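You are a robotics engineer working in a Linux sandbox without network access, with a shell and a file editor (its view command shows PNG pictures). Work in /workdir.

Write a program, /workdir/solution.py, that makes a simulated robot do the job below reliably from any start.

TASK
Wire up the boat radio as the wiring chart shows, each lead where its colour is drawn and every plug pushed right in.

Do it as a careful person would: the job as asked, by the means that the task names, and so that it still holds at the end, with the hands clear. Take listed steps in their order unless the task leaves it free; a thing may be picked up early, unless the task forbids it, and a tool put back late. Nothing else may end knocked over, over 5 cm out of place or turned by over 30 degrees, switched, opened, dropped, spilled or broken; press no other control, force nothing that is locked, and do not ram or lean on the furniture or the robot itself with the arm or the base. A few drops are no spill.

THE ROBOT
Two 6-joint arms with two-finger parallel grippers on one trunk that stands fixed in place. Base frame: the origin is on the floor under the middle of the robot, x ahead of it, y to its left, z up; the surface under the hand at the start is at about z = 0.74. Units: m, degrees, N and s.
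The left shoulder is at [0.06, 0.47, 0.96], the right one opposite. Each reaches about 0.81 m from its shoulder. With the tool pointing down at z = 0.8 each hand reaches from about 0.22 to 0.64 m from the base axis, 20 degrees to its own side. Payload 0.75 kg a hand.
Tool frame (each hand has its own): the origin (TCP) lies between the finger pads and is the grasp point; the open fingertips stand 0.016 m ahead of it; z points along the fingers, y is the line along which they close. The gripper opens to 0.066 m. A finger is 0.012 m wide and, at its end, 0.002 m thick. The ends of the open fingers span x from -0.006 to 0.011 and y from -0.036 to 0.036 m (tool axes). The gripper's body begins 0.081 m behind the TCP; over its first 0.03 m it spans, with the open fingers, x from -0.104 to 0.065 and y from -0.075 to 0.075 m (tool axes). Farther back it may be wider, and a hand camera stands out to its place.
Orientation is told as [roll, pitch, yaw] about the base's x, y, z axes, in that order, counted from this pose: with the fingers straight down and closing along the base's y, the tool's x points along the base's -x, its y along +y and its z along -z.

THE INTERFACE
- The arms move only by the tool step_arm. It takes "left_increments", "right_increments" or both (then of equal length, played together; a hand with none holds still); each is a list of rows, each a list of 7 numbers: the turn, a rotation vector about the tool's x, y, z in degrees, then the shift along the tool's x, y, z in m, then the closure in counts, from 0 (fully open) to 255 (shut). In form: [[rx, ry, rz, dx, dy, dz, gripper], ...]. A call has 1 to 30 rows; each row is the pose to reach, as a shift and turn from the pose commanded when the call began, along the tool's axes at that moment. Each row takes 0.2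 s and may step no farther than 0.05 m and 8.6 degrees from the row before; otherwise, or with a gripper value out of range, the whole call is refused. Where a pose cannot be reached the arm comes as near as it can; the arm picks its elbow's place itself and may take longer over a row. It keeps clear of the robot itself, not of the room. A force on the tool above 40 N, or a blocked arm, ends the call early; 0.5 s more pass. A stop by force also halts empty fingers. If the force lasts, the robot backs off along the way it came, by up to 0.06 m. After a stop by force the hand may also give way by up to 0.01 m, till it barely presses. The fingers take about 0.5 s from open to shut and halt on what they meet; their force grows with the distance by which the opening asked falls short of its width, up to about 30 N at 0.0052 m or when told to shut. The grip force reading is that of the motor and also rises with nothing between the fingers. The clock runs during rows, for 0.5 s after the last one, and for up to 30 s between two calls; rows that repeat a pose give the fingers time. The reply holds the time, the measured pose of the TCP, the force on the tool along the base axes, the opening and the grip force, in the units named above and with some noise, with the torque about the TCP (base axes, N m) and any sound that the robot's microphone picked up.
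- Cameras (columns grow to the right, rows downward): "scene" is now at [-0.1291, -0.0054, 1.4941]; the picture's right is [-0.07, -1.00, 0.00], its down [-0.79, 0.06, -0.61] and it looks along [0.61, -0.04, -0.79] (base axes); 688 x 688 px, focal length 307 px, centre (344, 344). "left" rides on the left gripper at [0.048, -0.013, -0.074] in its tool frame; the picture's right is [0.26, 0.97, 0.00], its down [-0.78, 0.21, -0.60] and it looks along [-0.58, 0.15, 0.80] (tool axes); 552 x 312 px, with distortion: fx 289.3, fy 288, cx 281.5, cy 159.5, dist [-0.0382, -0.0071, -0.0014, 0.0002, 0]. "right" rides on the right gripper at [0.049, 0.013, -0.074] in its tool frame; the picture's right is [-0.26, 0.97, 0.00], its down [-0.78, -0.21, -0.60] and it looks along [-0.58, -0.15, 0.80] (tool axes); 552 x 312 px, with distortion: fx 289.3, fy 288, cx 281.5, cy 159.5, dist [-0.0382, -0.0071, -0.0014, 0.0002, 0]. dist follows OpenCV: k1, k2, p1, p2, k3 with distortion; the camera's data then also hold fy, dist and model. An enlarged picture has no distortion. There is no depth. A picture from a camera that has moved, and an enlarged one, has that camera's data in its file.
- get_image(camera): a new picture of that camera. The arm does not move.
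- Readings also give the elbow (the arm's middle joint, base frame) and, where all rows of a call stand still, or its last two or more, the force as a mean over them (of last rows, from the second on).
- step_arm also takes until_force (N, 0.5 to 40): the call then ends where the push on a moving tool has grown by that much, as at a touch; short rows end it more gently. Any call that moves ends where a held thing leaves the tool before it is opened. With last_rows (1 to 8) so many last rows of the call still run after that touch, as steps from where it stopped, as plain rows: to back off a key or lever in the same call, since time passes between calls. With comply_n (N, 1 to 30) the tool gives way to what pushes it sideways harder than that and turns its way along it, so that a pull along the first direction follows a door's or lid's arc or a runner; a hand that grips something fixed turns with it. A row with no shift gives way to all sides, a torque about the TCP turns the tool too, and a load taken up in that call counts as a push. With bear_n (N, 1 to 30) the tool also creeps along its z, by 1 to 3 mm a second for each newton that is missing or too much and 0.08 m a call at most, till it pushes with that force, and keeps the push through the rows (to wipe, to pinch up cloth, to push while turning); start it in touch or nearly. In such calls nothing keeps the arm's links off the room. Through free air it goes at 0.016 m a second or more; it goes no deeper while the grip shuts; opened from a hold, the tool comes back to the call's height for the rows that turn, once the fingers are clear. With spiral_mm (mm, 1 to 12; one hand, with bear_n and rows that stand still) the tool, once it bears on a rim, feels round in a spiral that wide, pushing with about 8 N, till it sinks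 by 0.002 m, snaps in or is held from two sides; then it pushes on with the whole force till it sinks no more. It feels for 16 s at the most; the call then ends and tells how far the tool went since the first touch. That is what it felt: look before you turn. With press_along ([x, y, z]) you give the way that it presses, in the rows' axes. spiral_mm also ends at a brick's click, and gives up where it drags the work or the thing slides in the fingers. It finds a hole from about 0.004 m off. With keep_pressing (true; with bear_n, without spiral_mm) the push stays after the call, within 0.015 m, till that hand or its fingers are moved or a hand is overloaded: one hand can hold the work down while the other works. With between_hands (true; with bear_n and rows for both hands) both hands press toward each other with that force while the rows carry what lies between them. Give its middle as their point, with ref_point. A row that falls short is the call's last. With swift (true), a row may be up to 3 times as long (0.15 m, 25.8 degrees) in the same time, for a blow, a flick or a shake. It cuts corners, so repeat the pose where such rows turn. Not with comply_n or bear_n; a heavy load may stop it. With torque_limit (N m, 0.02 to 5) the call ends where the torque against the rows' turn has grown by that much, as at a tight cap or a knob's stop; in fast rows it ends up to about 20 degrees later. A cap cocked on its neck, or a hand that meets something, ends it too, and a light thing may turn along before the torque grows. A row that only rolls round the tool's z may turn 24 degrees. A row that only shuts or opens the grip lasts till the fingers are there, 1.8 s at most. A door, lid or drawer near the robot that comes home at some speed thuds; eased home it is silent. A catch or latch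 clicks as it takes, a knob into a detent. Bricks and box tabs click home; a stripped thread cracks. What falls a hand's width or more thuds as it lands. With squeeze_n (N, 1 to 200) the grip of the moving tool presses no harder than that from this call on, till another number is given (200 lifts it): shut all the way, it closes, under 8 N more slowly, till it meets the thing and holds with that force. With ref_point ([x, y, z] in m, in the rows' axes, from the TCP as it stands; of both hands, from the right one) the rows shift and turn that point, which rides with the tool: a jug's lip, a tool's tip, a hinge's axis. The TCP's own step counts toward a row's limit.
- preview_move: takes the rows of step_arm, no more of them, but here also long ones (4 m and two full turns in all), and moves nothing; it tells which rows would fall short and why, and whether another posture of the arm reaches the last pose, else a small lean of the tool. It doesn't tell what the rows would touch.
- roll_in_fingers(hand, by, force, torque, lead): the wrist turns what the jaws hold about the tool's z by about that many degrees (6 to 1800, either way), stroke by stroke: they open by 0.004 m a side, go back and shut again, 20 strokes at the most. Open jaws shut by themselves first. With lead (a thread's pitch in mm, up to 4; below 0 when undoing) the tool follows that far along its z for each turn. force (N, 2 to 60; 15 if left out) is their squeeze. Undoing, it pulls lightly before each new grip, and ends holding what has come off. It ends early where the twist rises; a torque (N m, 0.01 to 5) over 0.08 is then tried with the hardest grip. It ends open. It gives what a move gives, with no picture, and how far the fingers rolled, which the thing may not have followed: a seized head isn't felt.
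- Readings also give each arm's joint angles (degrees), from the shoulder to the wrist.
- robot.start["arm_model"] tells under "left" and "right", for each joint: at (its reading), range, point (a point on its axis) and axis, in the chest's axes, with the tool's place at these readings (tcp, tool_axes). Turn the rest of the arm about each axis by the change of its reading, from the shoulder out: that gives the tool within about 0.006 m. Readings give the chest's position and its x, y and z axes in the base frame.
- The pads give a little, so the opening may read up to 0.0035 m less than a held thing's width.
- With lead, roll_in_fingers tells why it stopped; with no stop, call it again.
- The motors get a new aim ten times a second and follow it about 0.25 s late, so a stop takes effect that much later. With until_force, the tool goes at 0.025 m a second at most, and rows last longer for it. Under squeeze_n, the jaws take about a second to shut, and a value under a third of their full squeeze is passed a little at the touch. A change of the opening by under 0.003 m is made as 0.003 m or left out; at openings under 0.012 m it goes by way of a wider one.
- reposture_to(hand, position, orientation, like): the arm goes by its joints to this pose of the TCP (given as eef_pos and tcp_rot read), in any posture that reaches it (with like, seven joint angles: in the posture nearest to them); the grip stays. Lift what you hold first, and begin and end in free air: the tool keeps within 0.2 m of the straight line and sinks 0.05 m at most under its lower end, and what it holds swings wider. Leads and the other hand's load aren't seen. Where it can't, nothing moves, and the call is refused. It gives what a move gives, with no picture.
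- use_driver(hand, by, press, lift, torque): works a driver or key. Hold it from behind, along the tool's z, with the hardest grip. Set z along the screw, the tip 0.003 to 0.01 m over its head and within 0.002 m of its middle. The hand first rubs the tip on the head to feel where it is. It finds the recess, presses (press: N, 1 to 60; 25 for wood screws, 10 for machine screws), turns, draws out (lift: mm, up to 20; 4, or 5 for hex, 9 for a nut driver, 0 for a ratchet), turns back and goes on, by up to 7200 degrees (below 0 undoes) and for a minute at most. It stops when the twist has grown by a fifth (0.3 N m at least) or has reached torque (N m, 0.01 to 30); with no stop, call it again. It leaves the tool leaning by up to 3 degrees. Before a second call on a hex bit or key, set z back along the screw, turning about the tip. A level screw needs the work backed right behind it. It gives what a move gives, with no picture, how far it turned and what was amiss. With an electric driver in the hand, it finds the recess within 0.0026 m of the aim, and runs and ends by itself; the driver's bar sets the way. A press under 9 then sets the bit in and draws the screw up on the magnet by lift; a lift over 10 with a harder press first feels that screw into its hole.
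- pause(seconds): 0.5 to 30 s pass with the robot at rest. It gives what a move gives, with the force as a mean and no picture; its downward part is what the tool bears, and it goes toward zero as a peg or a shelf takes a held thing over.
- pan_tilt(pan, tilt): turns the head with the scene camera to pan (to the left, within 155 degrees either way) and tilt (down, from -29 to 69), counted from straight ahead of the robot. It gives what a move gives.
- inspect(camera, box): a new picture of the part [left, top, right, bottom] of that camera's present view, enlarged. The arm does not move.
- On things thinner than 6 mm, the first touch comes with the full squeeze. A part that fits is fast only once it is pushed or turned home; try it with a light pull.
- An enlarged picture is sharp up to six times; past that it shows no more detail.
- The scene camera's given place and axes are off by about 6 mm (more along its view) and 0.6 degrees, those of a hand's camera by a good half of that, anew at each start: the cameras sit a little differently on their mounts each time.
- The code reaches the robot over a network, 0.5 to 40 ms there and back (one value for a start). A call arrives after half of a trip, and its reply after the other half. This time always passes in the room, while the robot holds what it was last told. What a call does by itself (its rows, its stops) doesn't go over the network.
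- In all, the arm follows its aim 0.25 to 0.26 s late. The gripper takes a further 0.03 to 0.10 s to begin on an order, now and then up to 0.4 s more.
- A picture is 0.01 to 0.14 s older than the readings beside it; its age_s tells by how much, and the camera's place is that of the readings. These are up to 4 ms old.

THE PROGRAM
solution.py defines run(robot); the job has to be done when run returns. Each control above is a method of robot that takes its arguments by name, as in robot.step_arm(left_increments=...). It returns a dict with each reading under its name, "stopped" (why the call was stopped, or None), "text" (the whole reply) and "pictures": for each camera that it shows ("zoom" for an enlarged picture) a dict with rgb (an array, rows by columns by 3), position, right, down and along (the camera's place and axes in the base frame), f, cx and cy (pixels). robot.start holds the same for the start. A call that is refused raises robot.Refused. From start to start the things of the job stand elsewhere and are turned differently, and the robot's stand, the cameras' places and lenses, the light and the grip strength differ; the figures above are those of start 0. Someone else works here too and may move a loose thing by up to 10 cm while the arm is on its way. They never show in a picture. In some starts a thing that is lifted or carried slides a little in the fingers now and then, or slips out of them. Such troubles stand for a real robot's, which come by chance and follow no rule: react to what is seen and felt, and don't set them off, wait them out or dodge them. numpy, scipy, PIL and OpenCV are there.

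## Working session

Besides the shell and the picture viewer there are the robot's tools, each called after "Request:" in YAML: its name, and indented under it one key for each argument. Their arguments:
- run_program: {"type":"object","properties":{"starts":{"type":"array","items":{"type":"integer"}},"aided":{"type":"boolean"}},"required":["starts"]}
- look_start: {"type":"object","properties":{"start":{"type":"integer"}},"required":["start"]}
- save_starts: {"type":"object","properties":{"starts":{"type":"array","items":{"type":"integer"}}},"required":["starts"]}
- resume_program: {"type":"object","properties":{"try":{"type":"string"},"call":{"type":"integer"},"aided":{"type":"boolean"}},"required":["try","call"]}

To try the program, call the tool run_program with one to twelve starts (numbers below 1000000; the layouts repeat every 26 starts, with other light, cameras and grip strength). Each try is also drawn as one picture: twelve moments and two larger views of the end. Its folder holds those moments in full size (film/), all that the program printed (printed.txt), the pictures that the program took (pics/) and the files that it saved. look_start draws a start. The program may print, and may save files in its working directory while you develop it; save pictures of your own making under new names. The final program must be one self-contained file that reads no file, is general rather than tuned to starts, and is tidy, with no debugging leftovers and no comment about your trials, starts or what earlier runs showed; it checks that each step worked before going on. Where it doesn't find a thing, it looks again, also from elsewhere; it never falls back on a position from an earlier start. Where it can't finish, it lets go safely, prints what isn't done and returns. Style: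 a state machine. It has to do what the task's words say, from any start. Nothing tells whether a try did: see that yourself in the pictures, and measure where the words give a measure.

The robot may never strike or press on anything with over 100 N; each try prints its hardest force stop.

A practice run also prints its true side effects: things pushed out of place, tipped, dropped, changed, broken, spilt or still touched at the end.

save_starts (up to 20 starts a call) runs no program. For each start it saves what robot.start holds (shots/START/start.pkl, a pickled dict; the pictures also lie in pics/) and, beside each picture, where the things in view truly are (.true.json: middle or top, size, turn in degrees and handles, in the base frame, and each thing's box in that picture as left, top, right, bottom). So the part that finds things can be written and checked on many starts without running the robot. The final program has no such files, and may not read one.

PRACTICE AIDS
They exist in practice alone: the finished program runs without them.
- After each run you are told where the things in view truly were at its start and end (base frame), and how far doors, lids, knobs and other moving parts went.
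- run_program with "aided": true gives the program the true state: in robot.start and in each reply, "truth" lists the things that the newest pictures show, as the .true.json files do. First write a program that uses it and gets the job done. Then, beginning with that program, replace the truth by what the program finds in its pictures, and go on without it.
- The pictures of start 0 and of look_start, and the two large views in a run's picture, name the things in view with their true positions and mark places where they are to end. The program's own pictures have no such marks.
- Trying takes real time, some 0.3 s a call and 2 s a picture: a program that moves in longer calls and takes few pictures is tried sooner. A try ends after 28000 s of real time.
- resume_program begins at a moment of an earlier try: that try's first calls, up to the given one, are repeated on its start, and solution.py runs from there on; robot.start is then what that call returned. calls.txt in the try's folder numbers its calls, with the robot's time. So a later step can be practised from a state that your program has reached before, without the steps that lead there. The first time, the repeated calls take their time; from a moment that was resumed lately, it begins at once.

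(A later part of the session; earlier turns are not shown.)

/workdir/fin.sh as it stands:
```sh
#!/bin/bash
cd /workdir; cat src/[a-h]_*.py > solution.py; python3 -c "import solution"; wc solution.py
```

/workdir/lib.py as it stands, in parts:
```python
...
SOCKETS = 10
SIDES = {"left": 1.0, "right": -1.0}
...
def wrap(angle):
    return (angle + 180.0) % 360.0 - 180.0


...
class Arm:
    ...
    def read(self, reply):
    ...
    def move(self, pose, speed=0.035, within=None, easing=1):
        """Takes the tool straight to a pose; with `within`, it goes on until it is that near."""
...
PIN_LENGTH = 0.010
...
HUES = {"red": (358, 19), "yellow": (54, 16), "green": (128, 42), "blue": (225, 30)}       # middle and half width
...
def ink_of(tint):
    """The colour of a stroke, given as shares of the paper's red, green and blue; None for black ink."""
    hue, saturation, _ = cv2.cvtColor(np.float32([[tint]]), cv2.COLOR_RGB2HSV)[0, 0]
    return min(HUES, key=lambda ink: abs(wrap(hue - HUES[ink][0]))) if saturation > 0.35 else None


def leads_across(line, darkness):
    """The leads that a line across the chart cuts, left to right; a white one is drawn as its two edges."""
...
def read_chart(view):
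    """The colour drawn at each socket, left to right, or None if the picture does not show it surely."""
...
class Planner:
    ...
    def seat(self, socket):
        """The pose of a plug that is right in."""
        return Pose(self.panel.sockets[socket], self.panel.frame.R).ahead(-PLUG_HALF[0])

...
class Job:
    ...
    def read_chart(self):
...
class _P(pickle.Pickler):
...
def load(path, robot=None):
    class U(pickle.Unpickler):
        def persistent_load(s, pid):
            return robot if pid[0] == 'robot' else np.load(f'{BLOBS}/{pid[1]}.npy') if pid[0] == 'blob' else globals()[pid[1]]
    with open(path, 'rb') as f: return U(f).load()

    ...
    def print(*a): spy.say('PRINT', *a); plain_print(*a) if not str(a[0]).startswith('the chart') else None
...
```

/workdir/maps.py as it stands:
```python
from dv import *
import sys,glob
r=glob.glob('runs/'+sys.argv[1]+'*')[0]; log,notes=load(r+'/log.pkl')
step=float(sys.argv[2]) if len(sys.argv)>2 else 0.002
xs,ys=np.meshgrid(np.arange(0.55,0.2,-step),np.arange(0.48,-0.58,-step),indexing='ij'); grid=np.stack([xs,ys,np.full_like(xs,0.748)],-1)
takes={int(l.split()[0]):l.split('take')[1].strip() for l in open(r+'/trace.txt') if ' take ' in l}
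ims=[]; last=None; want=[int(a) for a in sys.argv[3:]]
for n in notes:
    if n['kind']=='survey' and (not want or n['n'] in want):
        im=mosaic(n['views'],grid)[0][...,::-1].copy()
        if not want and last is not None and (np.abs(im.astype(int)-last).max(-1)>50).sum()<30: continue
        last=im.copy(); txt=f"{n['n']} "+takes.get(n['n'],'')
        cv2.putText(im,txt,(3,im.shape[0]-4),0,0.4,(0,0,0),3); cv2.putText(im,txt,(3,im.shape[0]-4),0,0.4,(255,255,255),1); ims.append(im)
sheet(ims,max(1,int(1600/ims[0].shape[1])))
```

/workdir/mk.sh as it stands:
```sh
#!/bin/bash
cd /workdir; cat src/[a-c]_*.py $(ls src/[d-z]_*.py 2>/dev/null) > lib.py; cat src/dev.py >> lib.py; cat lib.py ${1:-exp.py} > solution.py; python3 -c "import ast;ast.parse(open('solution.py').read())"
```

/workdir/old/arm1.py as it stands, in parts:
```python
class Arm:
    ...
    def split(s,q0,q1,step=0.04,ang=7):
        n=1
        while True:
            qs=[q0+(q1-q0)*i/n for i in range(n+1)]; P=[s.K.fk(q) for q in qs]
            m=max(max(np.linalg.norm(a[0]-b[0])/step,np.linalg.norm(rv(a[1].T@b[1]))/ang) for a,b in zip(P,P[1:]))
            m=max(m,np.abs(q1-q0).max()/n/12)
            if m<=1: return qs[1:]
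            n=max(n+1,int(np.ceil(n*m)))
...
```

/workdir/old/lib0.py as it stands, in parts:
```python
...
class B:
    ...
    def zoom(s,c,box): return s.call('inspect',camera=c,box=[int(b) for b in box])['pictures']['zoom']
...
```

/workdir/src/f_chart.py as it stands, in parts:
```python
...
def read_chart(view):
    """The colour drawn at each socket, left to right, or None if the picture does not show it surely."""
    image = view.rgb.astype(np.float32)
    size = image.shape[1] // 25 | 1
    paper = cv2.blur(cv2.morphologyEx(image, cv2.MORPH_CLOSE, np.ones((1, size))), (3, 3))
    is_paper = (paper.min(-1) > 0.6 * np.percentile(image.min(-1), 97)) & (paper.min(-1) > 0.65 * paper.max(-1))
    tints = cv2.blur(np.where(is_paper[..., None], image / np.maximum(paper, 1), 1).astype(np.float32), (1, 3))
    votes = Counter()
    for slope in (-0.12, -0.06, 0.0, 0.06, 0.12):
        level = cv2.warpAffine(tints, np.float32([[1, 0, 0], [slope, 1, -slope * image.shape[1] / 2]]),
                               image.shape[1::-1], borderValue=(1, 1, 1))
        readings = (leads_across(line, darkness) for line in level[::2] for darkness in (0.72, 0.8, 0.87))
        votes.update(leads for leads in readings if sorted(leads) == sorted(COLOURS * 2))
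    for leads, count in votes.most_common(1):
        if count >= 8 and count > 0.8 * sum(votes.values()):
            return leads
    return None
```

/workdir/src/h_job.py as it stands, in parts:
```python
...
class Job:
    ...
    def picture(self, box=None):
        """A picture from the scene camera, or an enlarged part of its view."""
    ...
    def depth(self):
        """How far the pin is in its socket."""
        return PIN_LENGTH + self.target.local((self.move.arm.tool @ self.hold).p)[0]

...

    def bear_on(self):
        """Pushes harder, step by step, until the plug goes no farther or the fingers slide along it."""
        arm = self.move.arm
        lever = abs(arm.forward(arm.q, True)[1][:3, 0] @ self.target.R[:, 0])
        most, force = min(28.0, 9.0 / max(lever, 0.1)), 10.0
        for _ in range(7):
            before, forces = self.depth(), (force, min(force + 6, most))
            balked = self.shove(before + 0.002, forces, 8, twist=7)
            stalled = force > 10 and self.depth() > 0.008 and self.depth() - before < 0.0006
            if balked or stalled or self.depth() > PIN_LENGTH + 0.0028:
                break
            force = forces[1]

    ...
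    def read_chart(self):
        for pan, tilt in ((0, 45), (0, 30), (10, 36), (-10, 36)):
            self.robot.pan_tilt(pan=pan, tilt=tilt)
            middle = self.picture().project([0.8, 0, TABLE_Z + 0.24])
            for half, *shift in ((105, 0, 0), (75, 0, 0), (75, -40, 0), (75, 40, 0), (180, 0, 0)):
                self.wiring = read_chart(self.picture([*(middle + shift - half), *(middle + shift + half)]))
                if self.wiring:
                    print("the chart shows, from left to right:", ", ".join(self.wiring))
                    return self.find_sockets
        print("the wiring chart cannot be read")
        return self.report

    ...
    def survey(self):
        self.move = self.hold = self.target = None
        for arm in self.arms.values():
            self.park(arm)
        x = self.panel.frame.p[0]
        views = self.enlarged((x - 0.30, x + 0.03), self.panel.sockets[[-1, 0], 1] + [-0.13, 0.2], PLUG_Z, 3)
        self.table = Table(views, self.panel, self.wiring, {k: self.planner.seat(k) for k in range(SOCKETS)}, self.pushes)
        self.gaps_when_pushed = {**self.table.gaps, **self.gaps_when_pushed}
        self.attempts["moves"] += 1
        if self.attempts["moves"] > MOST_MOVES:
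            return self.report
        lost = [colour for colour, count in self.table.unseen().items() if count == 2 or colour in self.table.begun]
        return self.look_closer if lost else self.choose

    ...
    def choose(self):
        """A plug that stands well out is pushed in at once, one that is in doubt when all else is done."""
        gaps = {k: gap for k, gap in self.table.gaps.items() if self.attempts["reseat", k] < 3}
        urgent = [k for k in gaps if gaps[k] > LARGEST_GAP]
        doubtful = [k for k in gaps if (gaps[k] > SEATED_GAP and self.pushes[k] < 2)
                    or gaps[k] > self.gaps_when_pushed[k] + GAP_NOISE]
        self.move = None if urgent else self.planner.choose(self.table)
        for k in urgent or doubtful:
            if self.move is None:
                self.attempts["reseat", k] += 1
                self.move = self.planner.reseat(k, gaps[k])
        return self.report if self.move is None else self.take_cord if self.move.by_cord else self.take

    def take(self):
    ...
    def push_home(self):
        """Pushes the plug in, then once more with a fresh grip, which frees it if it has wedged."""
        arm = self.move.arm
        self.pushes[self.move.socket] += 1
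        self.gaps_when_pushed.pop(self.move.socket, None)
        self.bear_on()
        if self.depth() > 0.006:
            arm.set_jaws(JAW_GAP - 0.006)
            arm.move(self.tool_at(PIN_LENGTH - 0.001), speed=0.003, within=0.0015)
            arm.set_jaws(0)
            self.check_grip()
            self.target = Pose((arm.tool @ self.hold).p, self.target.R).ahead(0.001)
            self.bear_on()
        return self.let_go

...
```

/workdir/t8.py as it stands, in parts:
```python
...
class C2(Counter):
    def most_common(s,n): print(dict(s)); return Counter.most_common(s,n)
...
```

View /workdir/v/m.png

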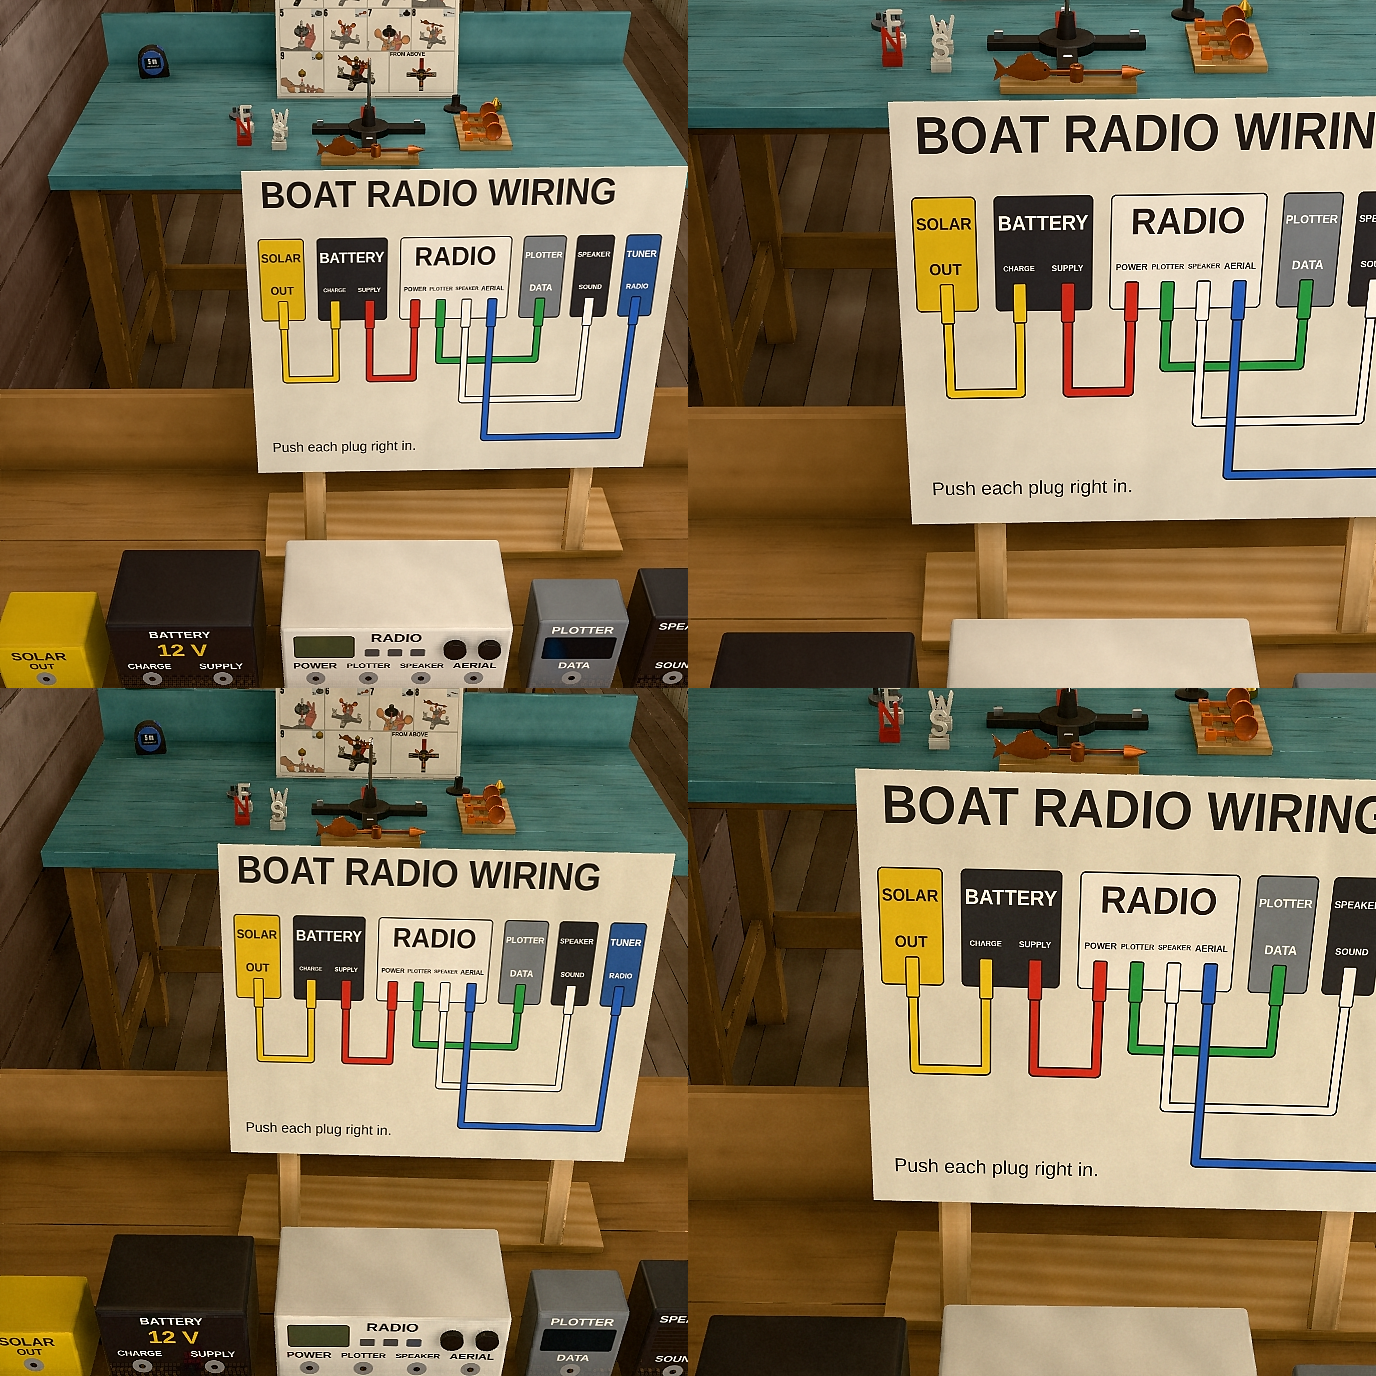

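```bash
cd /workdir && cat > t29.py <<'E'
import sys,glob,types; sys.path.insert(0,'.')
from lib import *
for p in ('runs/033_start220/pics/010_zoom.png','runs/033_start220/pics/013_zoom.png','runs/033_start355/pics/010_zoom.png'):
    image=cv2.imread(p)[...,::-1].astype(np.float32)
    size = image.shape[1] // 25 | 1
    paper = cv2.blur(cv2.morphologyEx(image, cv2.MORPH_CLOSE, np.ones((1, size))), (3, 3))
    is_paper = (paper.min(-1) > 0.6 * np.percentile(image.min(-1), 97)) & (paper.min(-1) > 0.65 * paper.max(-1))
    tints = cv2.blur(np.where(is_paper[..., None], image / np.maximum(paper, 1), 1).astype(np.float32), (1, 3))
    print(p, paper[340,310], np.percentile(image.min(-1), 97))
    c=Counter(''.join(x[0] for x in leads_across(line,d)) for line in tints[::2] for d in (0.72,0.8,0.87))
    print([(k,v) for k,v in c.most_common(30) if len(k)>7])
    if '010' in p:
        y=340 if '220' in p else 335
        line=tints[y]; edges = np.flatnonzero(np.diff(np.r_[False, line.min(1) < 0.8, False])).reshape(-1, 2)
        print([(a,b,line[(a+b-1)//2].round(2).tolist(),ink_of(line[(a+b-1)//2])) for a,b in edges.tolist()])
E
python3 t29.py | sed 's/0000[0-9]*//g; s/9999[0-9]*//g' | cut -c1-1500
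```

```text
runs/033_start220/pics/010_zoom.png [212.6667 197.3333 172.6667] 200.0
[('yyrrgrbgrb', 7), ('yyrrgybgrb', 7), ('yyrrrbyb', 4), ('yyyrrrry', 3)]
[(281, 289, [0.95, 0.86, 0.07], 'yellow'), (332, 340, [0.98, 0.87, 0.07], 'yellow'), (366, 374, [0.87, 0.18, 0.11], 'red'), (410, 418, [0.82, 0.18, 0.12], 'red'), (435, 444, [0.15, 0.64, 0.28], 'green'), (461, 462, [0.02, 0.0, 0.0], 'red'), (467, 469, [0.41, 0.4, 0.36], None), (486, 494, [0.15, 0.38, 0.86], 'blue'), (532, 541, [0.15, 0.66, 0.28], 'green'), (580, 582, [0.68, 0.67, 0.64], None), (587, 589, [0.00, 0.0, 0.0], 'red'), (626, 634, [0.15, 0.37, 0.8], 'blue'), (662, 663, [0.76, 0.74, 0.68], None)]
runs/033_start220/pics/013_zoom.png [241.6667 229.6667 207.3333] 208.0
[('yyrrgrrbgrrb', 8), ('yyrrgyybgrrb', 6), ('yyrrgrrbgryb', 5), ('yyrrgrybgrrb', 4), ('yyrrgrybgwb', 4), ('rrgwbrrg', 3), ('yyrrgwbgyyb', 3), ('yyrrgrrbgwb', 3), ('yyrrgwryb', 3), ('yyrrggrrb', 3)]
runs/033_start355/pics/010_zoom.png [240.6667 206.3333 177.3333] 193.0
[('yyrrgybgyb', 5), ('yyrrgybgyrb', 4)]
[(255, 264, [0.98, 0.86, 0.1], 'yellow'), (307, 315, [0.97, 0.8, 0.11], 'yellow'), (342, 350, [0.88, 0.2, 0.11], 'red'), (387, 395, [0.86, 0.2, 0.12], 'red'), (396, 412, [0.8, 0.82, 0.75], None), (413, 421, [0.18, 0.67, 0.28], 'green'), (439, 440, [0.07, 0.02, 0.0], 'red'), (445, 447, [0.74, 0.6, 0.68], None), (465, 473, [0.17, 0.40, 0.87], 'blue'), (513, 521, [0.18, 0.64, 0.27], 'green'), (562, 564, [0.40, 0.38, 0.31], None), (569, 571, [0.02, 0.00, 0.0], 'yellow'), (610, 618, [0.17, 0.40, 0.87], 'blue')]
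```

```bash
cd /workdir && python3 - <<'E'
p='src/f_chart.py'; s=open(p).read()
s=s.replace('''    hue, saturation, _ = cv2.cvtColor(np.float32([[tint]]), cv2.COLOR_RGB2HSV)[0, 0]
    return min(HUES, key=lambda ink: abs(wrap(hue - HUES[ink][0]))) if saturation > 0.35 else None''','''    hue = cv2.cvtColor(np.float32([[tint]]), cv2.COLOR_RGB2HSV)[0, 0, 0]
    return min(HUES, key=lambda ink: abs(wrap(hue - HUES[ink][0]))) if np.ptp(tint) > 0.25 else None''')
open(p,'w').write(s)
E
./mk.sh; cat > t30.py <<'E'
import sys,glob,types; sys.path.insert(0,'.')
import lib; from lib import *
from multiprocessing import Pool
W=tuple('yellow yellow red red green white blue green white blue'.split())
cv2.setNumThreads(1)
def test(r):
    calls=open(r+'/calls.txt').read().split('\n')
    ps=sorted(glob.glob(r+'/pics/01[0-3]_zoom.png'))[:1]
    if not ps: return None
    im=cv2.imread(ps[0])[...,::-1].astype(np.float32); rng=np.random.default_rng(1)
    vs={'plain':im,'blur':cv2.GaussianBlur(im,(0,0),0.8),'sharp':im+0.8*(im-cv2.GaussianBlur(im,(0,0),1.2)),'warm':im*[1.08,1,0.85],'cool':im*[0.88,1,1.12],'dim':im*0.6+rng.normal(0,3,im.shape),'bright':im*1.35,'noise':im+rng.normal(0,7,im.shape)}
    out={k:read_chart(types.SimpleNamespace(rgb=np.clip(v,0,255).astype(np.uint8))) for k,v in vs.items()}
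    return r,[k+('' if v is None else '!WRONG') for k,v in out.items() if v!=W]
rs=[r for r in sorted(glob.glob('runs/0*')) if int(r[5:8])>=24]
with Pool(os.cpu_count()) as P: res=[x for x in P.map(test,rs) if x]
print(len(res),[(r[5:],b) for r,b in res if b])
E
nproc; time timeout 570 python3 t30.py
```

```text
2
44 [('025_start1', ['plain', 'blur', 'sharp', 'warm', 'cool', 'dim', 'bright', 'noise']), ('025_start3', ['plain', 'blur', 'sharp', 'warm', 'cool', 'dim', 'bright', 'noise']), ('026_start4', ['plain', 'blur', 'sharp', 'warm', 'cool', 'dim', 'bright', 'noise']), ('026_start5', ['plain', 'blur', 'sharp', 'warm', 'cool', 'dim', 'bright', 'noise']), ('026_start6', ['plain', 'blur', 'sharp', 'warm', 'cool', 'dim', 'bright', 'noise']), ('026_start7', ['plain', 'blur', 'sharp', 'warm', 'cool', 'dim', 'bright', 'noise']), ('026_start8', ['plain', 'blur', 'sharp', 'warm', 'cool', 'dim', 'bright', 'noise']), ('026_start9', ['plain', 'blur', 'sharp', 'warm', 'cool', 'dim', 'bright', 'noise']), ('027_start10', ['warm']), ('027_start14', ['warm']), ('028_start10', ['warm']), ('028_start14', ['warm']), ('030_start161', ['warm']), ('030_start80', ['warm']), ('032_start34', ['warm']), ('033_start112', ['plain', 'blur', 'sharp', 'warm', 'cool', 'dim', 'bright', 'noise']), ('033_start355', ['warm'])]
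real	1m32.312s
user	2m57.195s
sys	0m1.487s
```

```bash
cd /workdir && python3 - <<'E'
p='src/f_chart.py'; s=open(p).read()
s=s.replace('''    image = view.rgb.astype(np.float32)
''','''    image = (view.rgb / np.maximum(np.percentile(view.rgb, 97, axis=(0, 1)), 1)).astype(np.float32)
''')
s=s.replace("(paper.min(-1) > 0.6 * np.percentile(image.min(-1), 97)) & (paper.min(-1) > 0.65 * paper.max(-1))","(paper.min(-1) > 0.6) & (paper.min(-1) > 0.7 * paper.max(-1))")
s=s.replace("np.maximum(paper, 1), 1)","np.maximum(paper, 0.1), 1)")
open(p,'w').write(s)
s=open('t30.py').read().replace("/pics/01[0-3]_zoom.png","/pics/0[01][0-9]_zoom.png").replace("[(r[5:],b) for","[(r[5:],b if len(b)<8 else 'all') for")
open('t30.py','w').write(s)
E
./mk.sh; timeout 570 python3 t30.py; python3 - <<'E'
import cv2,glob,numpy as np
a=sorted(glob.glob('/workdir/runs/033_start112/pics/*zoom.png')); b=sorted(glob.glob('/workdir/runs/032_start35/pics/*zoom.png'))
ims=[cv2.resize(cv2.imread(p),None,fx=0.6,fy=0.6,interpolation=cv2.INTER_AREA) for p in (a[0],a[3],b[0])]
cv2.imwrite('/workdir/v/m.png',np.hstack(ims))
E
```

```text
44 [('033_start112', 'all')]
```

View /workdir/v/m.png

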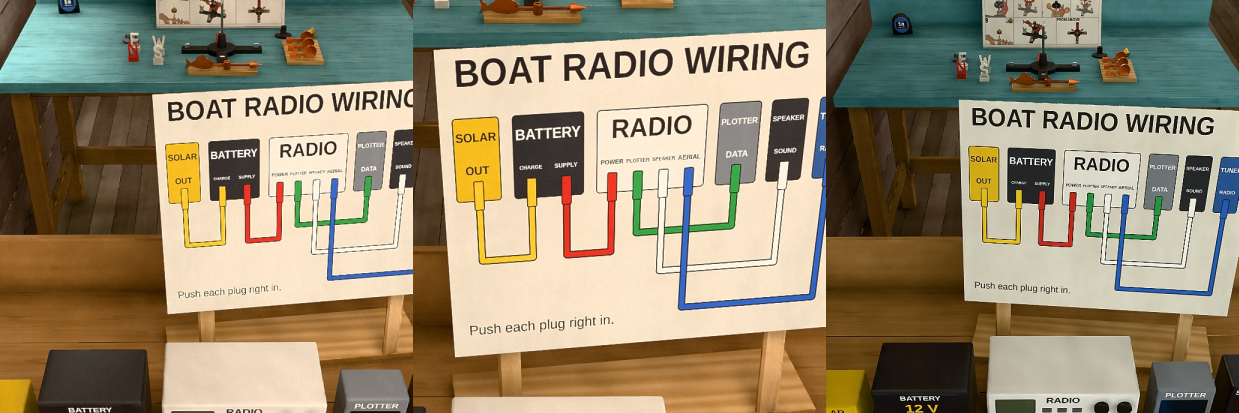

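```bash
cd /workdir && python3 - <<'E'
p='src/h_job.py'; s=open(p).read()
s=s.replace('''            for half, *shift in ((105, 0, 0), (75, 0, 0), (75, -40, 0), (75, 40, 0), (180, 0, 0)):
                self.wiring = read_chart(self.picture([*(middle + shift - half), *(middle + shift + half)]))
''','''            for half, shift in ((110, 0), (105, 45), (105, -45), (80, 0), (80, 55), (80, -55), (170, 0)):
                self.wiring = read_chart(self.picture([*(middle + [shift, 0] - half), *(middle + [shift, 0] + half)]))
''')
open(p,'w').write(s)
E
./mk.sh; f(){ awk -v a=$2 -v b=$3 '$1>=a && $1<=b' runs/$1/trace.txt | grep -vE "gaps|true|survey|choose|let_go|recover|draw_out" | cut -c1-150 | sed 's/  */ /g'; echo; }; f 033_start247 428 437; f 033_start58 474 530; f 033_start301 168 215;  f 033_start355 188 200; python3 maps.py 033_start247 0.0016 428 442
```

```text
 428 709.6 take 0.3 yellow [0.431 0.27 ] yaw64 left lean30 land0.0 -> S1 tail[0.35 0.43]
 431 715.8 fit share 0.91 moved [-3.2 -0.7 -0.1] [ 0. 0.3 -1.9] w 30.0
 434 719.7 STOP stopped in row 2 (left hand): the force on the tool passed its limit at 40 N (the readings are from after the stop); the commanded po
 435 719.7 PRINT take: the yellow plug is not in the fingers (they are 0.0187 m apart)

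 474 760.3 take 1.1 blue [ 0.424 -0.375] yaw-49 right lean30 land0.0 -> S6 tail[ 0.38 -0.4 ]
 477 766.5 fit share 0.77 moved [ 1.7 -0.5 -0.2] [-0.1 0.4 0.7] w 29.6
 483 773.1 fit share 0.91 moved [-2.2 -0. 0.8] [0.1 1.1 0.2] w 14.8
 483 773.1 fit share 0.87 moved [-2.4 0.1 0.9] [0.2 1.4 0.2] w 14.8
 483 773.1 fit share 0.91 moved [-2.6 0.1 1.1] [ 0.1 1.7 -0.1] w 14.8
 483 773.1 hoist 
 488 787.0 line_up 
 490 789.6 fit share 0.98 moved [ 0.2 -0.2 -0. ] [-0. -0.1 -0.8] w 14.8
 493 792.7 fit share 0.98 moved [ 0.3 -0.2 -0.3] [-0.3 -0.4 -0.2] w 14.8
 493 792.7 locate 1 shift [0.2 1. 1.3]
 493 792.7 enter 
 497 799.0 shove 0 N at [ 1.4 0.5 -1.3] F [-7. -6. 3.] w 14.8
 498 801.0 shove 10 N at [ 1. 4.3 -4.8] F [-10. 3. 0.] w 14.8
 503 808.5 shove 0 N at [0.7 1.3 0.9] F [-6. -5. 2.] w 14.8
 504 810.5 shove 10 N at [ 1. 5. -1.6] F [-10. 4. -0.] w 14.8
 509 817.9 shove 0 N at [ 1. 1.6 -0.1] F [-6. -6. 2.] w 14.8
 510 819.8 shove 10 N at [ 1. 5.8 -2.7] F [-8. 4. -1.] w 14.8
 516 828.7 shove 0 N at [1. 1.9 0.8] F [-6. -6. 2.] w 14.8
 517 830.6 shove 10 N at [ 1. 5.2 -2. ] F [-9. 4. -1.] w 14.8
 521 836.7 shove 0 N at [ 1.8 0.9 -0.6] F [-5. -5. 1.] w 14.8
 522 838.6 shove 10 N at [ 5.3 0.8 -0.9] F [-4. 6. -4.] w 14.8
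 522 838.6 push_home 
 523 841.1 shove 16 N at [ 8.8 0.6 -1. ] F [-7. 8. -5.] w 14.8
 524 843.6 shove 22 N at [10.6 0.8 -1.3] F [-15. 7. -4.] w 14.8
 525 846.1 shove 26 N at [11.2 0.4 -2. ] F [-19. 6. -2.] w 14.8
 530 853.9 shove 16 N at [ 9.8 -0.1 0. ] F [-11. 6. -0.] w 14.8

 168 260.7 take 0.4 yellow [0.45 0.029] yaw-15 left lean30 land0.0 -> S1 tail[0.35 0.43]
 171 267.1 fit share 0.96 moved [ 0.7 -0.2 0.1] [-0.3 0.1 -0.7] w 29.8
 178 275.0 fit share 0.98 moved [0.2 0. 1.6] [-0.1 1.1 -0.2] w 14.8
 178 275.0 hoist 
 183 291.7 line_up 
 185 294.2 fit share 0.81 moved [-0.1 -0. 0.3] [-0.3 -0.3 0.4] w 14.8
 185 294.2 fit share 0.84 moved [ 0. -0. 0.2] [-0.5 -0.4 0.5] w 14.8
 185 294.2 fit share 0.84 moved [ 0. -0. 0.3] [-0.6 -0.2 0.6] w 14.8
 188 297.4 fit share 0.82 moved [-0.2 0. 0. ] [-0.1 1.3 0.3] w 14.8
 188 297.4 fit share 0.82 moved [-0.5 0. 0.2] [-0.1 1.6 0.4] w 14.8
 188 297.4 fit share 0.84 moved [-0.5 0. 0.2] [0.1 1.7 0.5] w 14.8
 188 297.4 locate 3 shift [ 1.4 -0.1 -0.5]
 188 297.4 enter 
 194 306.4 shove 0 N at [-2. 0.6 -3.5] F [-9. 5. 3.] w 14.8
 195 308.4 shove 10 N at [ 3.1 -0.2 0.3] F [-18. 5. 6.] w 14.8
 200 315.8 shove 0 N at [-0.5 -0.3 -1.6] F [-8. 6. 3.] w 14.8
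 201 317.8 shove 10 N at [ 4.5 -0.1 -1.2] F [-16. 5. 1.] w 14.8
 201 317.8 push_home 
 202 320.3 shove 16 N at [ 7.3 -0.1 -1.1] F [-16. 1. -3.] w 14.8
 203 322.8 shove 22 N at [ 8.1 -0. -0.8] F [-24. 3. 0.] w 14.8
 204 325.3 shove 28 N at [10.3 0.2 -1.3] F [-27. 2. -2.] w 14.8
 205 327.9 shove 28 N at [12.1 -0.1 -1.8] F [-26. 2. -3.] w 14.8
 206 330.4 shove 28 N at [13.8 0.2 -2.5] F [-29. 2. -2.] w 14.8
 213 340.7 shove 16 N at [ 9.7 -0.1 -0.5] F [-20. 4. 1.] w 14.8
 214 343.2 shove 22 N at [10.6 0.2 -0.7] F [-26. 5. 1.] w 14.8
 215 345.7 shove 28 N at [12.4 0.3 -1.1] F [-29. 3. -0.] w 14.8

 190 293.8 shove 0 N at [ 1.7 -0.4 -0. ] F [-8. 6. 3.] w 14.8
 191 295.7 shove 10 N at [ 6.3 -0.8 0.4] F [-13. 3. 1.] w 14.8
 191 295.7 push_home 
 192 298.3 shove 16 N at [10.4 -0.9 0.4] F [-19. 4. -0.] w 14.8
 193 300.9 shove 22 N at [15. -1.3 -0.5] F [-20. 1. -5.] w 14.8
 199 311.4 shove 16 N at [10.1 -0.4 -0.5] F [-21. 5. -0.] w 14.8
 200 313.9 shove 22 N at [12.8 -0.5 -1.1] F [-21. 2. -2.] w 14.8
```

View /workdir/v/m.png

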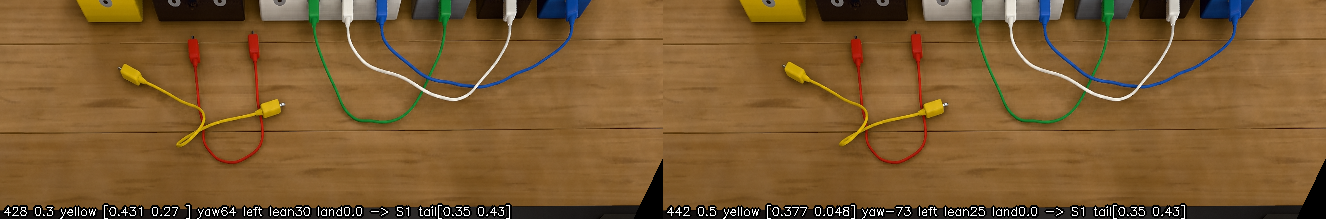

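```bash
cd /workdir && cat > t31.py <<'E'
import sys; sys.path.insert(0,'.')
from lib import *
log,notes=load('runs/%s/log.pkl'%sys.argv[1]); side=sys.argv[2]
for i in range(int(sys.argv[3]),int(sys.argv[4])):
    name,k,r=log[i]
    if name=='step_arm': print(i+1,len(k[side+'_increments']),k[side+'_increments'][-1][-1],r['time_s'],r[side+'_eef_pos'],r[side+'_tcp_rot'],r[side+'_contact_force'],r[side+'_gripper_width'],r[side+'_joint angles'],(r['stopped'] or '')[:30])
E
python3 t31.py 033_start247 left 429 438; python3 t31.py 033_start247 left 444 450; echo;  python3 t31.py 033_start355 left 198 204
cat > t32.py <<'E'
import sys,glob; sys.path.insert(0,'.')
from lib import *
for r in sorted(glob.glob('runs/03[03]*')):
    log,notes=load(r+'/log.pkl'); out=[]
    for side in SIDES:
        fz=[]
        for i in range(1,len(log)):
            (n0,k0,r0),(n1,k1,r1)=log[i-1],log[i]; key=side+'_increments'
            if key in k0 and key in k1 and k1[key][-1][-1]==255 and k0[key][-1][-1]<255 and r0[side+'_eef_pos'][2]<0.775: fz.append(r0[side+'_contact_force'][2])
        if fz: out.append('%s med %.0f max %.0f'%(side[0],np.median(fz),max(fz)))
    print(r[5:],out)
E
python3 t32.py
```

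```text
430 4 140 715.8 [0.4191, 0.2399, 0.7918] [-1.0, -29.0, 62.4] [-1.1, 0.4, 2.0] 0.03 [45.3, 35.3, 0.0, 97.4, -32.5, 60.1, 127.1] 
432 4 140 717.3 [0.4253, 0.2541, 0.7822] [-1.5, -28.8, 60.8] [4.2, -5.3, -4.6] 0.03 [43.4, 35.2, 0.0, 100.2, -34.7, 56.0, 126.5] 
433 5 140 718.8 [0.4275, 0.2528, 0.7619] [-1.7, -28.8, 60.8] [-3.9, 3.5, 2.3] 0.03 [43.4, 38.2, 0.0, 99.6, -35.9, 53.9, 128.2] 
434 3 255 719.7 [0.428, 0.2529, 0.7624] [-1.6, -28.9, 60.8] [0.2, -1.0, -0.4] 0.0187 [43.4, 38.3, 0.0, 99.3, -35.8, 54.2, 128.1] stopped in row 2 (left hand): 
436 3 140 720.9 [0.4285, 0.2525, 0.7623] [-1.8, -28.9, 60.9] [-0.9, 0.6, 0.5] 0.03 [43.4, 38.3, 0.0, 99.3, -35.9, 54.0, 128.2] 
437 5 140 722.4 [0.4171, 0.2362, 0.7935] [-1.6, -28.9, 60.5] [0.4, -0.4, -4.7] 0.03 [45.9, 34.6, 0.0, 98.5, -33.3, 58.8, 126.6] 
438 4 140 723.8 [0.4169, 0.2369, 0.8266] [-1.5, -28.9, 60.4] [0.4, -0.3, -5.0] 0.03 [45.9, 30.4, 0.0, 98.2, -32.0, 62.5, 123.7] 
446 4 140 735.5 [0.373, 0.042, 0.7878] [1.8, -26.4, -74.0] [-3.6, 5.2, 1.9] 0.03 [50.6, 35.8, 0.0, 96.6, 21.2, 24.0, -40.7] 
447 5 140 737.1 [0.3702, 0.0444, 0.7631] [1.7, -26.1, -74.1] [-2.3, 2.4, 2.8] 0.03 [50.7, 38.6, 0.0, 97.2, 24.2, 21.1, -43.9] 
448 3 255 738.2 [0.3711, 0.0442, 0.7633] [1.8, -26.2, -74.0] [0.0, 1.0, -1.1] 0.0148 [50.7, 38.6, 0.0, 97.1, 23.9, 21.0, -43.6] 
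450 5 255 739.8 [0.3716, 0.0443, 0.8288] [1.5, -26.2, -73.8] [3.0, -2.3, -4.6] 0.0148 [50.6, 30.5, 0.0, 96.3, 17.7, 29.5, -36.6] 

199 10 255 311.4 [0.5081, 0.1973, 0.7936] [2.5, -26.3, -1.2] [-20.3, 4.5, 0.2] 0.0148 [37.9, 36.5, 0.0, 93.7, -32.2, 34.0, 61.7] 
200 10 255 313.9 [0.5107, 0.1973, 0.7928] [2.2, -26.5, -1.1] [-21.5, 2.7, -2.3] 0.0148 [37.6, 36.7, 0.0, 93.4, -32.3, 33.6, 61.7] 
201 10 255 315.9 [0.5137, 0.1991, 0.792] [-3.9, -26.5, 1.9] [-3.4, 2.2, -0.4] 0.0148 [35.5, 35.6, 0.0, 95.9, -28.0, 27.5, 59.0] stopped in row 8 (left hand): 
202 3 140 317.3 [0.5136, 0.1988, 0.7921] [-3.7, -26.5, 1.4] [-1.8, 1.5, 0.1] 0.03 [35.5, 35.6, 0.0, 95.9, -27.8, 27.5, 58.4] 
203 5 140 318.8 [0.4941, 0.2011, 0.8235] [-3.2, -26.1, 0.9] [6.4, -4.9, -3.9] 0.03 [36.8, 29.5, 0.0, 99.5, -26.2, 30.6, 57.2] 
204 5 140 320.6 [0.4353, 0.201, 0.8256] [-2.9, -26.7, 0.7] [5.2, -5.3, -3.7] 0.03 [42.3, 22.9, 0.0, 111.4, -34.8, 28.0, 70.7] 
030_start107 ['l med 2 max 3', 'r med 3 max 4']
030_start134 ['l med 3 max 4', 'r med 3 max 3']
030_start161 ['l med 3 max 5', 'r med 3 max 11']
030_start26 ['l med 2 max 4', 'r med 3 max 4']
030_start53 ['l med 3 max 4', 'r med 3 max 4']
030_start80 ['l med 3 max 3', 'r med 3 max 4']
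033_start112 ['l med 3 max 3', 'r med 3 max 3']
033_start139 ['l med 3 max 3', 'r med 3 max 4']
033_start166 ['l med 3 max 3', 'r med 3 max 4']
033_start193 ['l med 2 max 3', 'r med 3 max 7']
033_start220 []
033_start247 ['l med 3 max 3', 'r med 3 max 4']
033_start274 ['l med 3 max 4', 'r med 3 max 3']
033_start301 ['l med 3 max 3', 'r med 3 max 4']
033_start328 ['l med 3 max 3', 'r med 3 max 4']
033_start355 ['l med 3 max 4', 'r med 2 max 3']
033_start58 ['l med 3 max 4', 'r med 3 max 3']
033_start85 ['l med 3 max 4', 'r med 3 max 5']
```

```bash
cd /workdir && python3 - <<'E'
p='src/h_job.py'; s=open(p).read()
s=s.replace('''    def bear_on(self):
        """Pushes harder, step by step, until the plug goes no farther or the fingers slide along it."""''','''    def bear_on(self, beyond):
        """Pushes harder, step by step, until the plug goes no farther or the fingers slide so far beyond its seat."""''')
s=s.replace("self.depth() > PIN_LENGTH + 0.0028:","self.depth() > PIN_LENGTH + beyond:")
s=s.replace('''        self.bear_on()
        if self.depth() > 0.006:''','''        self.bear_on(0.0012 if self.move.in_socket else 0.0028)
        if self.depth() > 0.006:''')
s=s.replace("            self.bear_on()\n","            self.bear_on(0.0012)\n")
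s=s.replace('''        return self.report if self.move is None else self.take_cord if self.move.by_cord else self.take
''','''        if self.move is not None:
            return self.take_cord if self.move.by_cord else self.take
        self.attempts["last looks"] += 1
        return self.survey if len(self.table.gaps) < SOCKETS and self.attempts["last looks"] < 3 else self.report
''')
s=s.replace('''        return self.look_closer if lost else self.choose''','''        return self.look_closer if lost or self.attempts["last looks"] else self.choose''')
open(p,'w').write(s)
E
./fin.sh; grep -nE '^.{121,}$' src/[a-h]_*.py | awk -F: '{print $1":"$2": "length($0)-length($1)-length($2)-2}' | tr '\n' ' '; echo; grep -nE '^.{121,}$' src/[a-h]_*.py | sed 's/src\///; s/: */: /'
```

```text
 1827 11489 95860 solution.py
src/c_panel.py:162: 123 src/d_plug.py:67: 127 src/d_plug.py:147: 125 src/e_table.py:54: 129 src/e_table.py:55: 127 src/e_table.py:64: 121 src/e_table.py:69: 134 src/e_table.py:108: 126 src/e_table.py:145: 122 src/e_table.py:160: 121 src/e_table.py:170: 135 src/g_plan.py:77: 127 src/g_plan.py:118: 130 src/g_plan.py:144: 124 src/g_plan.py:179: 123 src/g_plan.py:182: 125 src/g_plan.py:208: 121 src/g_plan.py:239: 124 src/g_plan.py:288: 121 src/g_plan.py:335: 122 src/g_plan.py:344: 130 src/g_plan.py:347: 132 src/g_plan.py:348: 127 src/g_plan.py:360: 123 src/h_job.py:14: 122 src/h_job.py:61: 122 src/h_job.py:67: 129 src/h_job.py:109: 122 src/h_job.py:232: 122 src/h_job.py:307: 135 src/h_job.py:413: 124 src/h_job.py:439: 129 
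c_panel.py: 162:            fit = least_squares(lambda x: np.r_[(view.project(points, start.nudged(x * trust)) - pixels).ravel(), 0.5 * x],
d_plug.py: 67:    return np.stack([(share[..., 0] - share[..., 1]) * 0.707, (share[..., 0] + share[..., 1] - 2 * share[..., 2]) * 0.408], -1)
d_plug.py: 147:        offset = steps[best] + stride * np.clip(0.5 * (before - after) / np.minimum(before - 2 * here + after, -1e-6), -1, 1)
e_table.py: 54:        self.gaps = {k: self.gap_at(seat, wiring[k]) for k, seat in seats.items() if self.is_filled(seat, wiring[k], k in tried)}
e_table.py: 55:        self.stiff = np.reshape([seats[k].apply([[x, 0, 0] for x in (-0.035, -0.025, -0.015, 0)]) for k in self.gaps], (-1, 3))
e_table.py: 64:        return Counter(self.wiring) - Counter([self.wiring[k] for k in self.gaps] + [colour for colour, _ in self.loose])
e_table.py: 69:            if self.unseen()[colour] and all(np.linalg.norm(plug.p - known.p) > 0.02 for name, known in self.loose if name == colour):
e_table.py: 108:                guesses.append((best, Pose(self.grid[v, u] - self.frame.R @ [dv - 10, du - 10, 0] * self.STEP, heading(yaw))))
e_table.py: 145:        count, parts, stats, _ = cv2.connectedComponentsWithStats((self.labels == COLOURS.index(colour)).astype(np.uint8))
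e_table.py: 160:            if spread[1] > 30 > 6 * spread[0] and all(np.linalg.norm(self.grid[v, u] - pose.p) > 0.02 for pose in poses):
e_table.py: 170:        high = [[along + x, y, z] for x in np.linspace(-0.03, 0.01, 9) for y in np.linspace(-0.026, 0.026, 14) for z in (0.022, 0.032)]
g_plan.py: 77:        self.bights = {colour: np.float32(cord_between(*map(self.seat, self.sockets_of(colour)))[:, :2]) for colour in COLOURS}
g_plan.py: 118:                    strain = self.strain(arm, plug.ahead(0.001) @ grip, plug.ahead(-STAND_OFF).shifted(APPROACH_RISE * UP) @ grip)
g_plan.py: 144:            nearness = [max(0.0, 0.06 - outside(self.bights[colour], point)) for colour in table.begun for point in dragged]
g_plan.py: 179:        """The cost of a plug at a place being tipped up by its cord, which runs over a hanging one to the plug `other`."""
g_plan.py: 182:        return 1.5 * sum(any(outside(self.bights[name], point) < 0.005 for name in table.begun - {colour}) for point in neck)
g_plan.py: 208:        """The unfinished leads, the best to do next first: those on top, and those that few others are in the way of."""
g_plan.py: 239:        blockers = table.lying_on(move.colour) | (self.in_the_way(table, move.colour) if move.socket is not None else set())
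g_plan.py: 288:                cost, move.tail = self.tail_for(table, move, places, self.seat(socket), np.sign(socket - other), [other])
g_plan.py: 335:        """The cheapest move under limit that draws a lead by its cord when its plugs cannot be seen or taken, or None."""
g_plan.py: 344:            slack = min([apart(hold.p, plug) for plug in plugs] or [CORD_LENGTH - apart(hold.p, seat) for seat in seats] or [0.0])
g_plan.py: 347:                options = [(cost + 20 * abs(apart(place, hold.p) - 0.12) + 20 * abs(self.panel.frame.local(place)[0] + 0.16), place)
g_plan.py: 348:                           for cost, place in places if all(apart(place, seat) < apart(hold.p, seat) + 0.03 for seat in seats)]
g_plan.py: 360:        moves = [self.grasp(self.wiring[socket], plug, arm, grip_on_plug(lean), abs(lean - 30) / 25 - arm.sign * plug.p[1])
h_job.py: 14:SEARCH = 0.003 * np.array([(0, 0), (0, 1), (0, -1), (1, 0), (-1, 0), (1, 1), (-1, 1), (1, -1), (-1, -1), (0, 2), (0, -2)])
h_job.py: 61:        return [self.picture([left, top, left + side, top + side]) for left in np.linspace(low[0], high[0] - side, count)]
h_job.py: 67:        return next((pose for pose in (backed, raised, tool.shifted(0.03 * UP)) if arm.awkwardness(arm.posture(pose)) < 3), tool)
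h_job.py: 109:        """Finds how the plug sits in the fingers, first near where it sat; tells whether the picture showed it surely."""
h_job.py: 232:        self.table = Table(views, self.panel, self.wiring, {k: self.planner.seat(k) for k in range(SOCKETS)}, self.pushes)
h_job.py: 307:            if self.panel.frame.local(plug.apply([PIN_TIP, 0, 0]))[0] < -0.008 and self.planner.strain(move.arm, plug @ move.grip) < 3:
h_job.py: 413:        for _, spot in self.planner.spots(self.table, move.colour, move.plug, self.planner.places(self.table, move.colour)):
h_job.py: 439:        missing = [f"{self.wiring[k]} in socket {k + 1}" for k in range(SOCKETS) if self.table.gaps.get(k, np.inf) > LARGEST_GAP]
```

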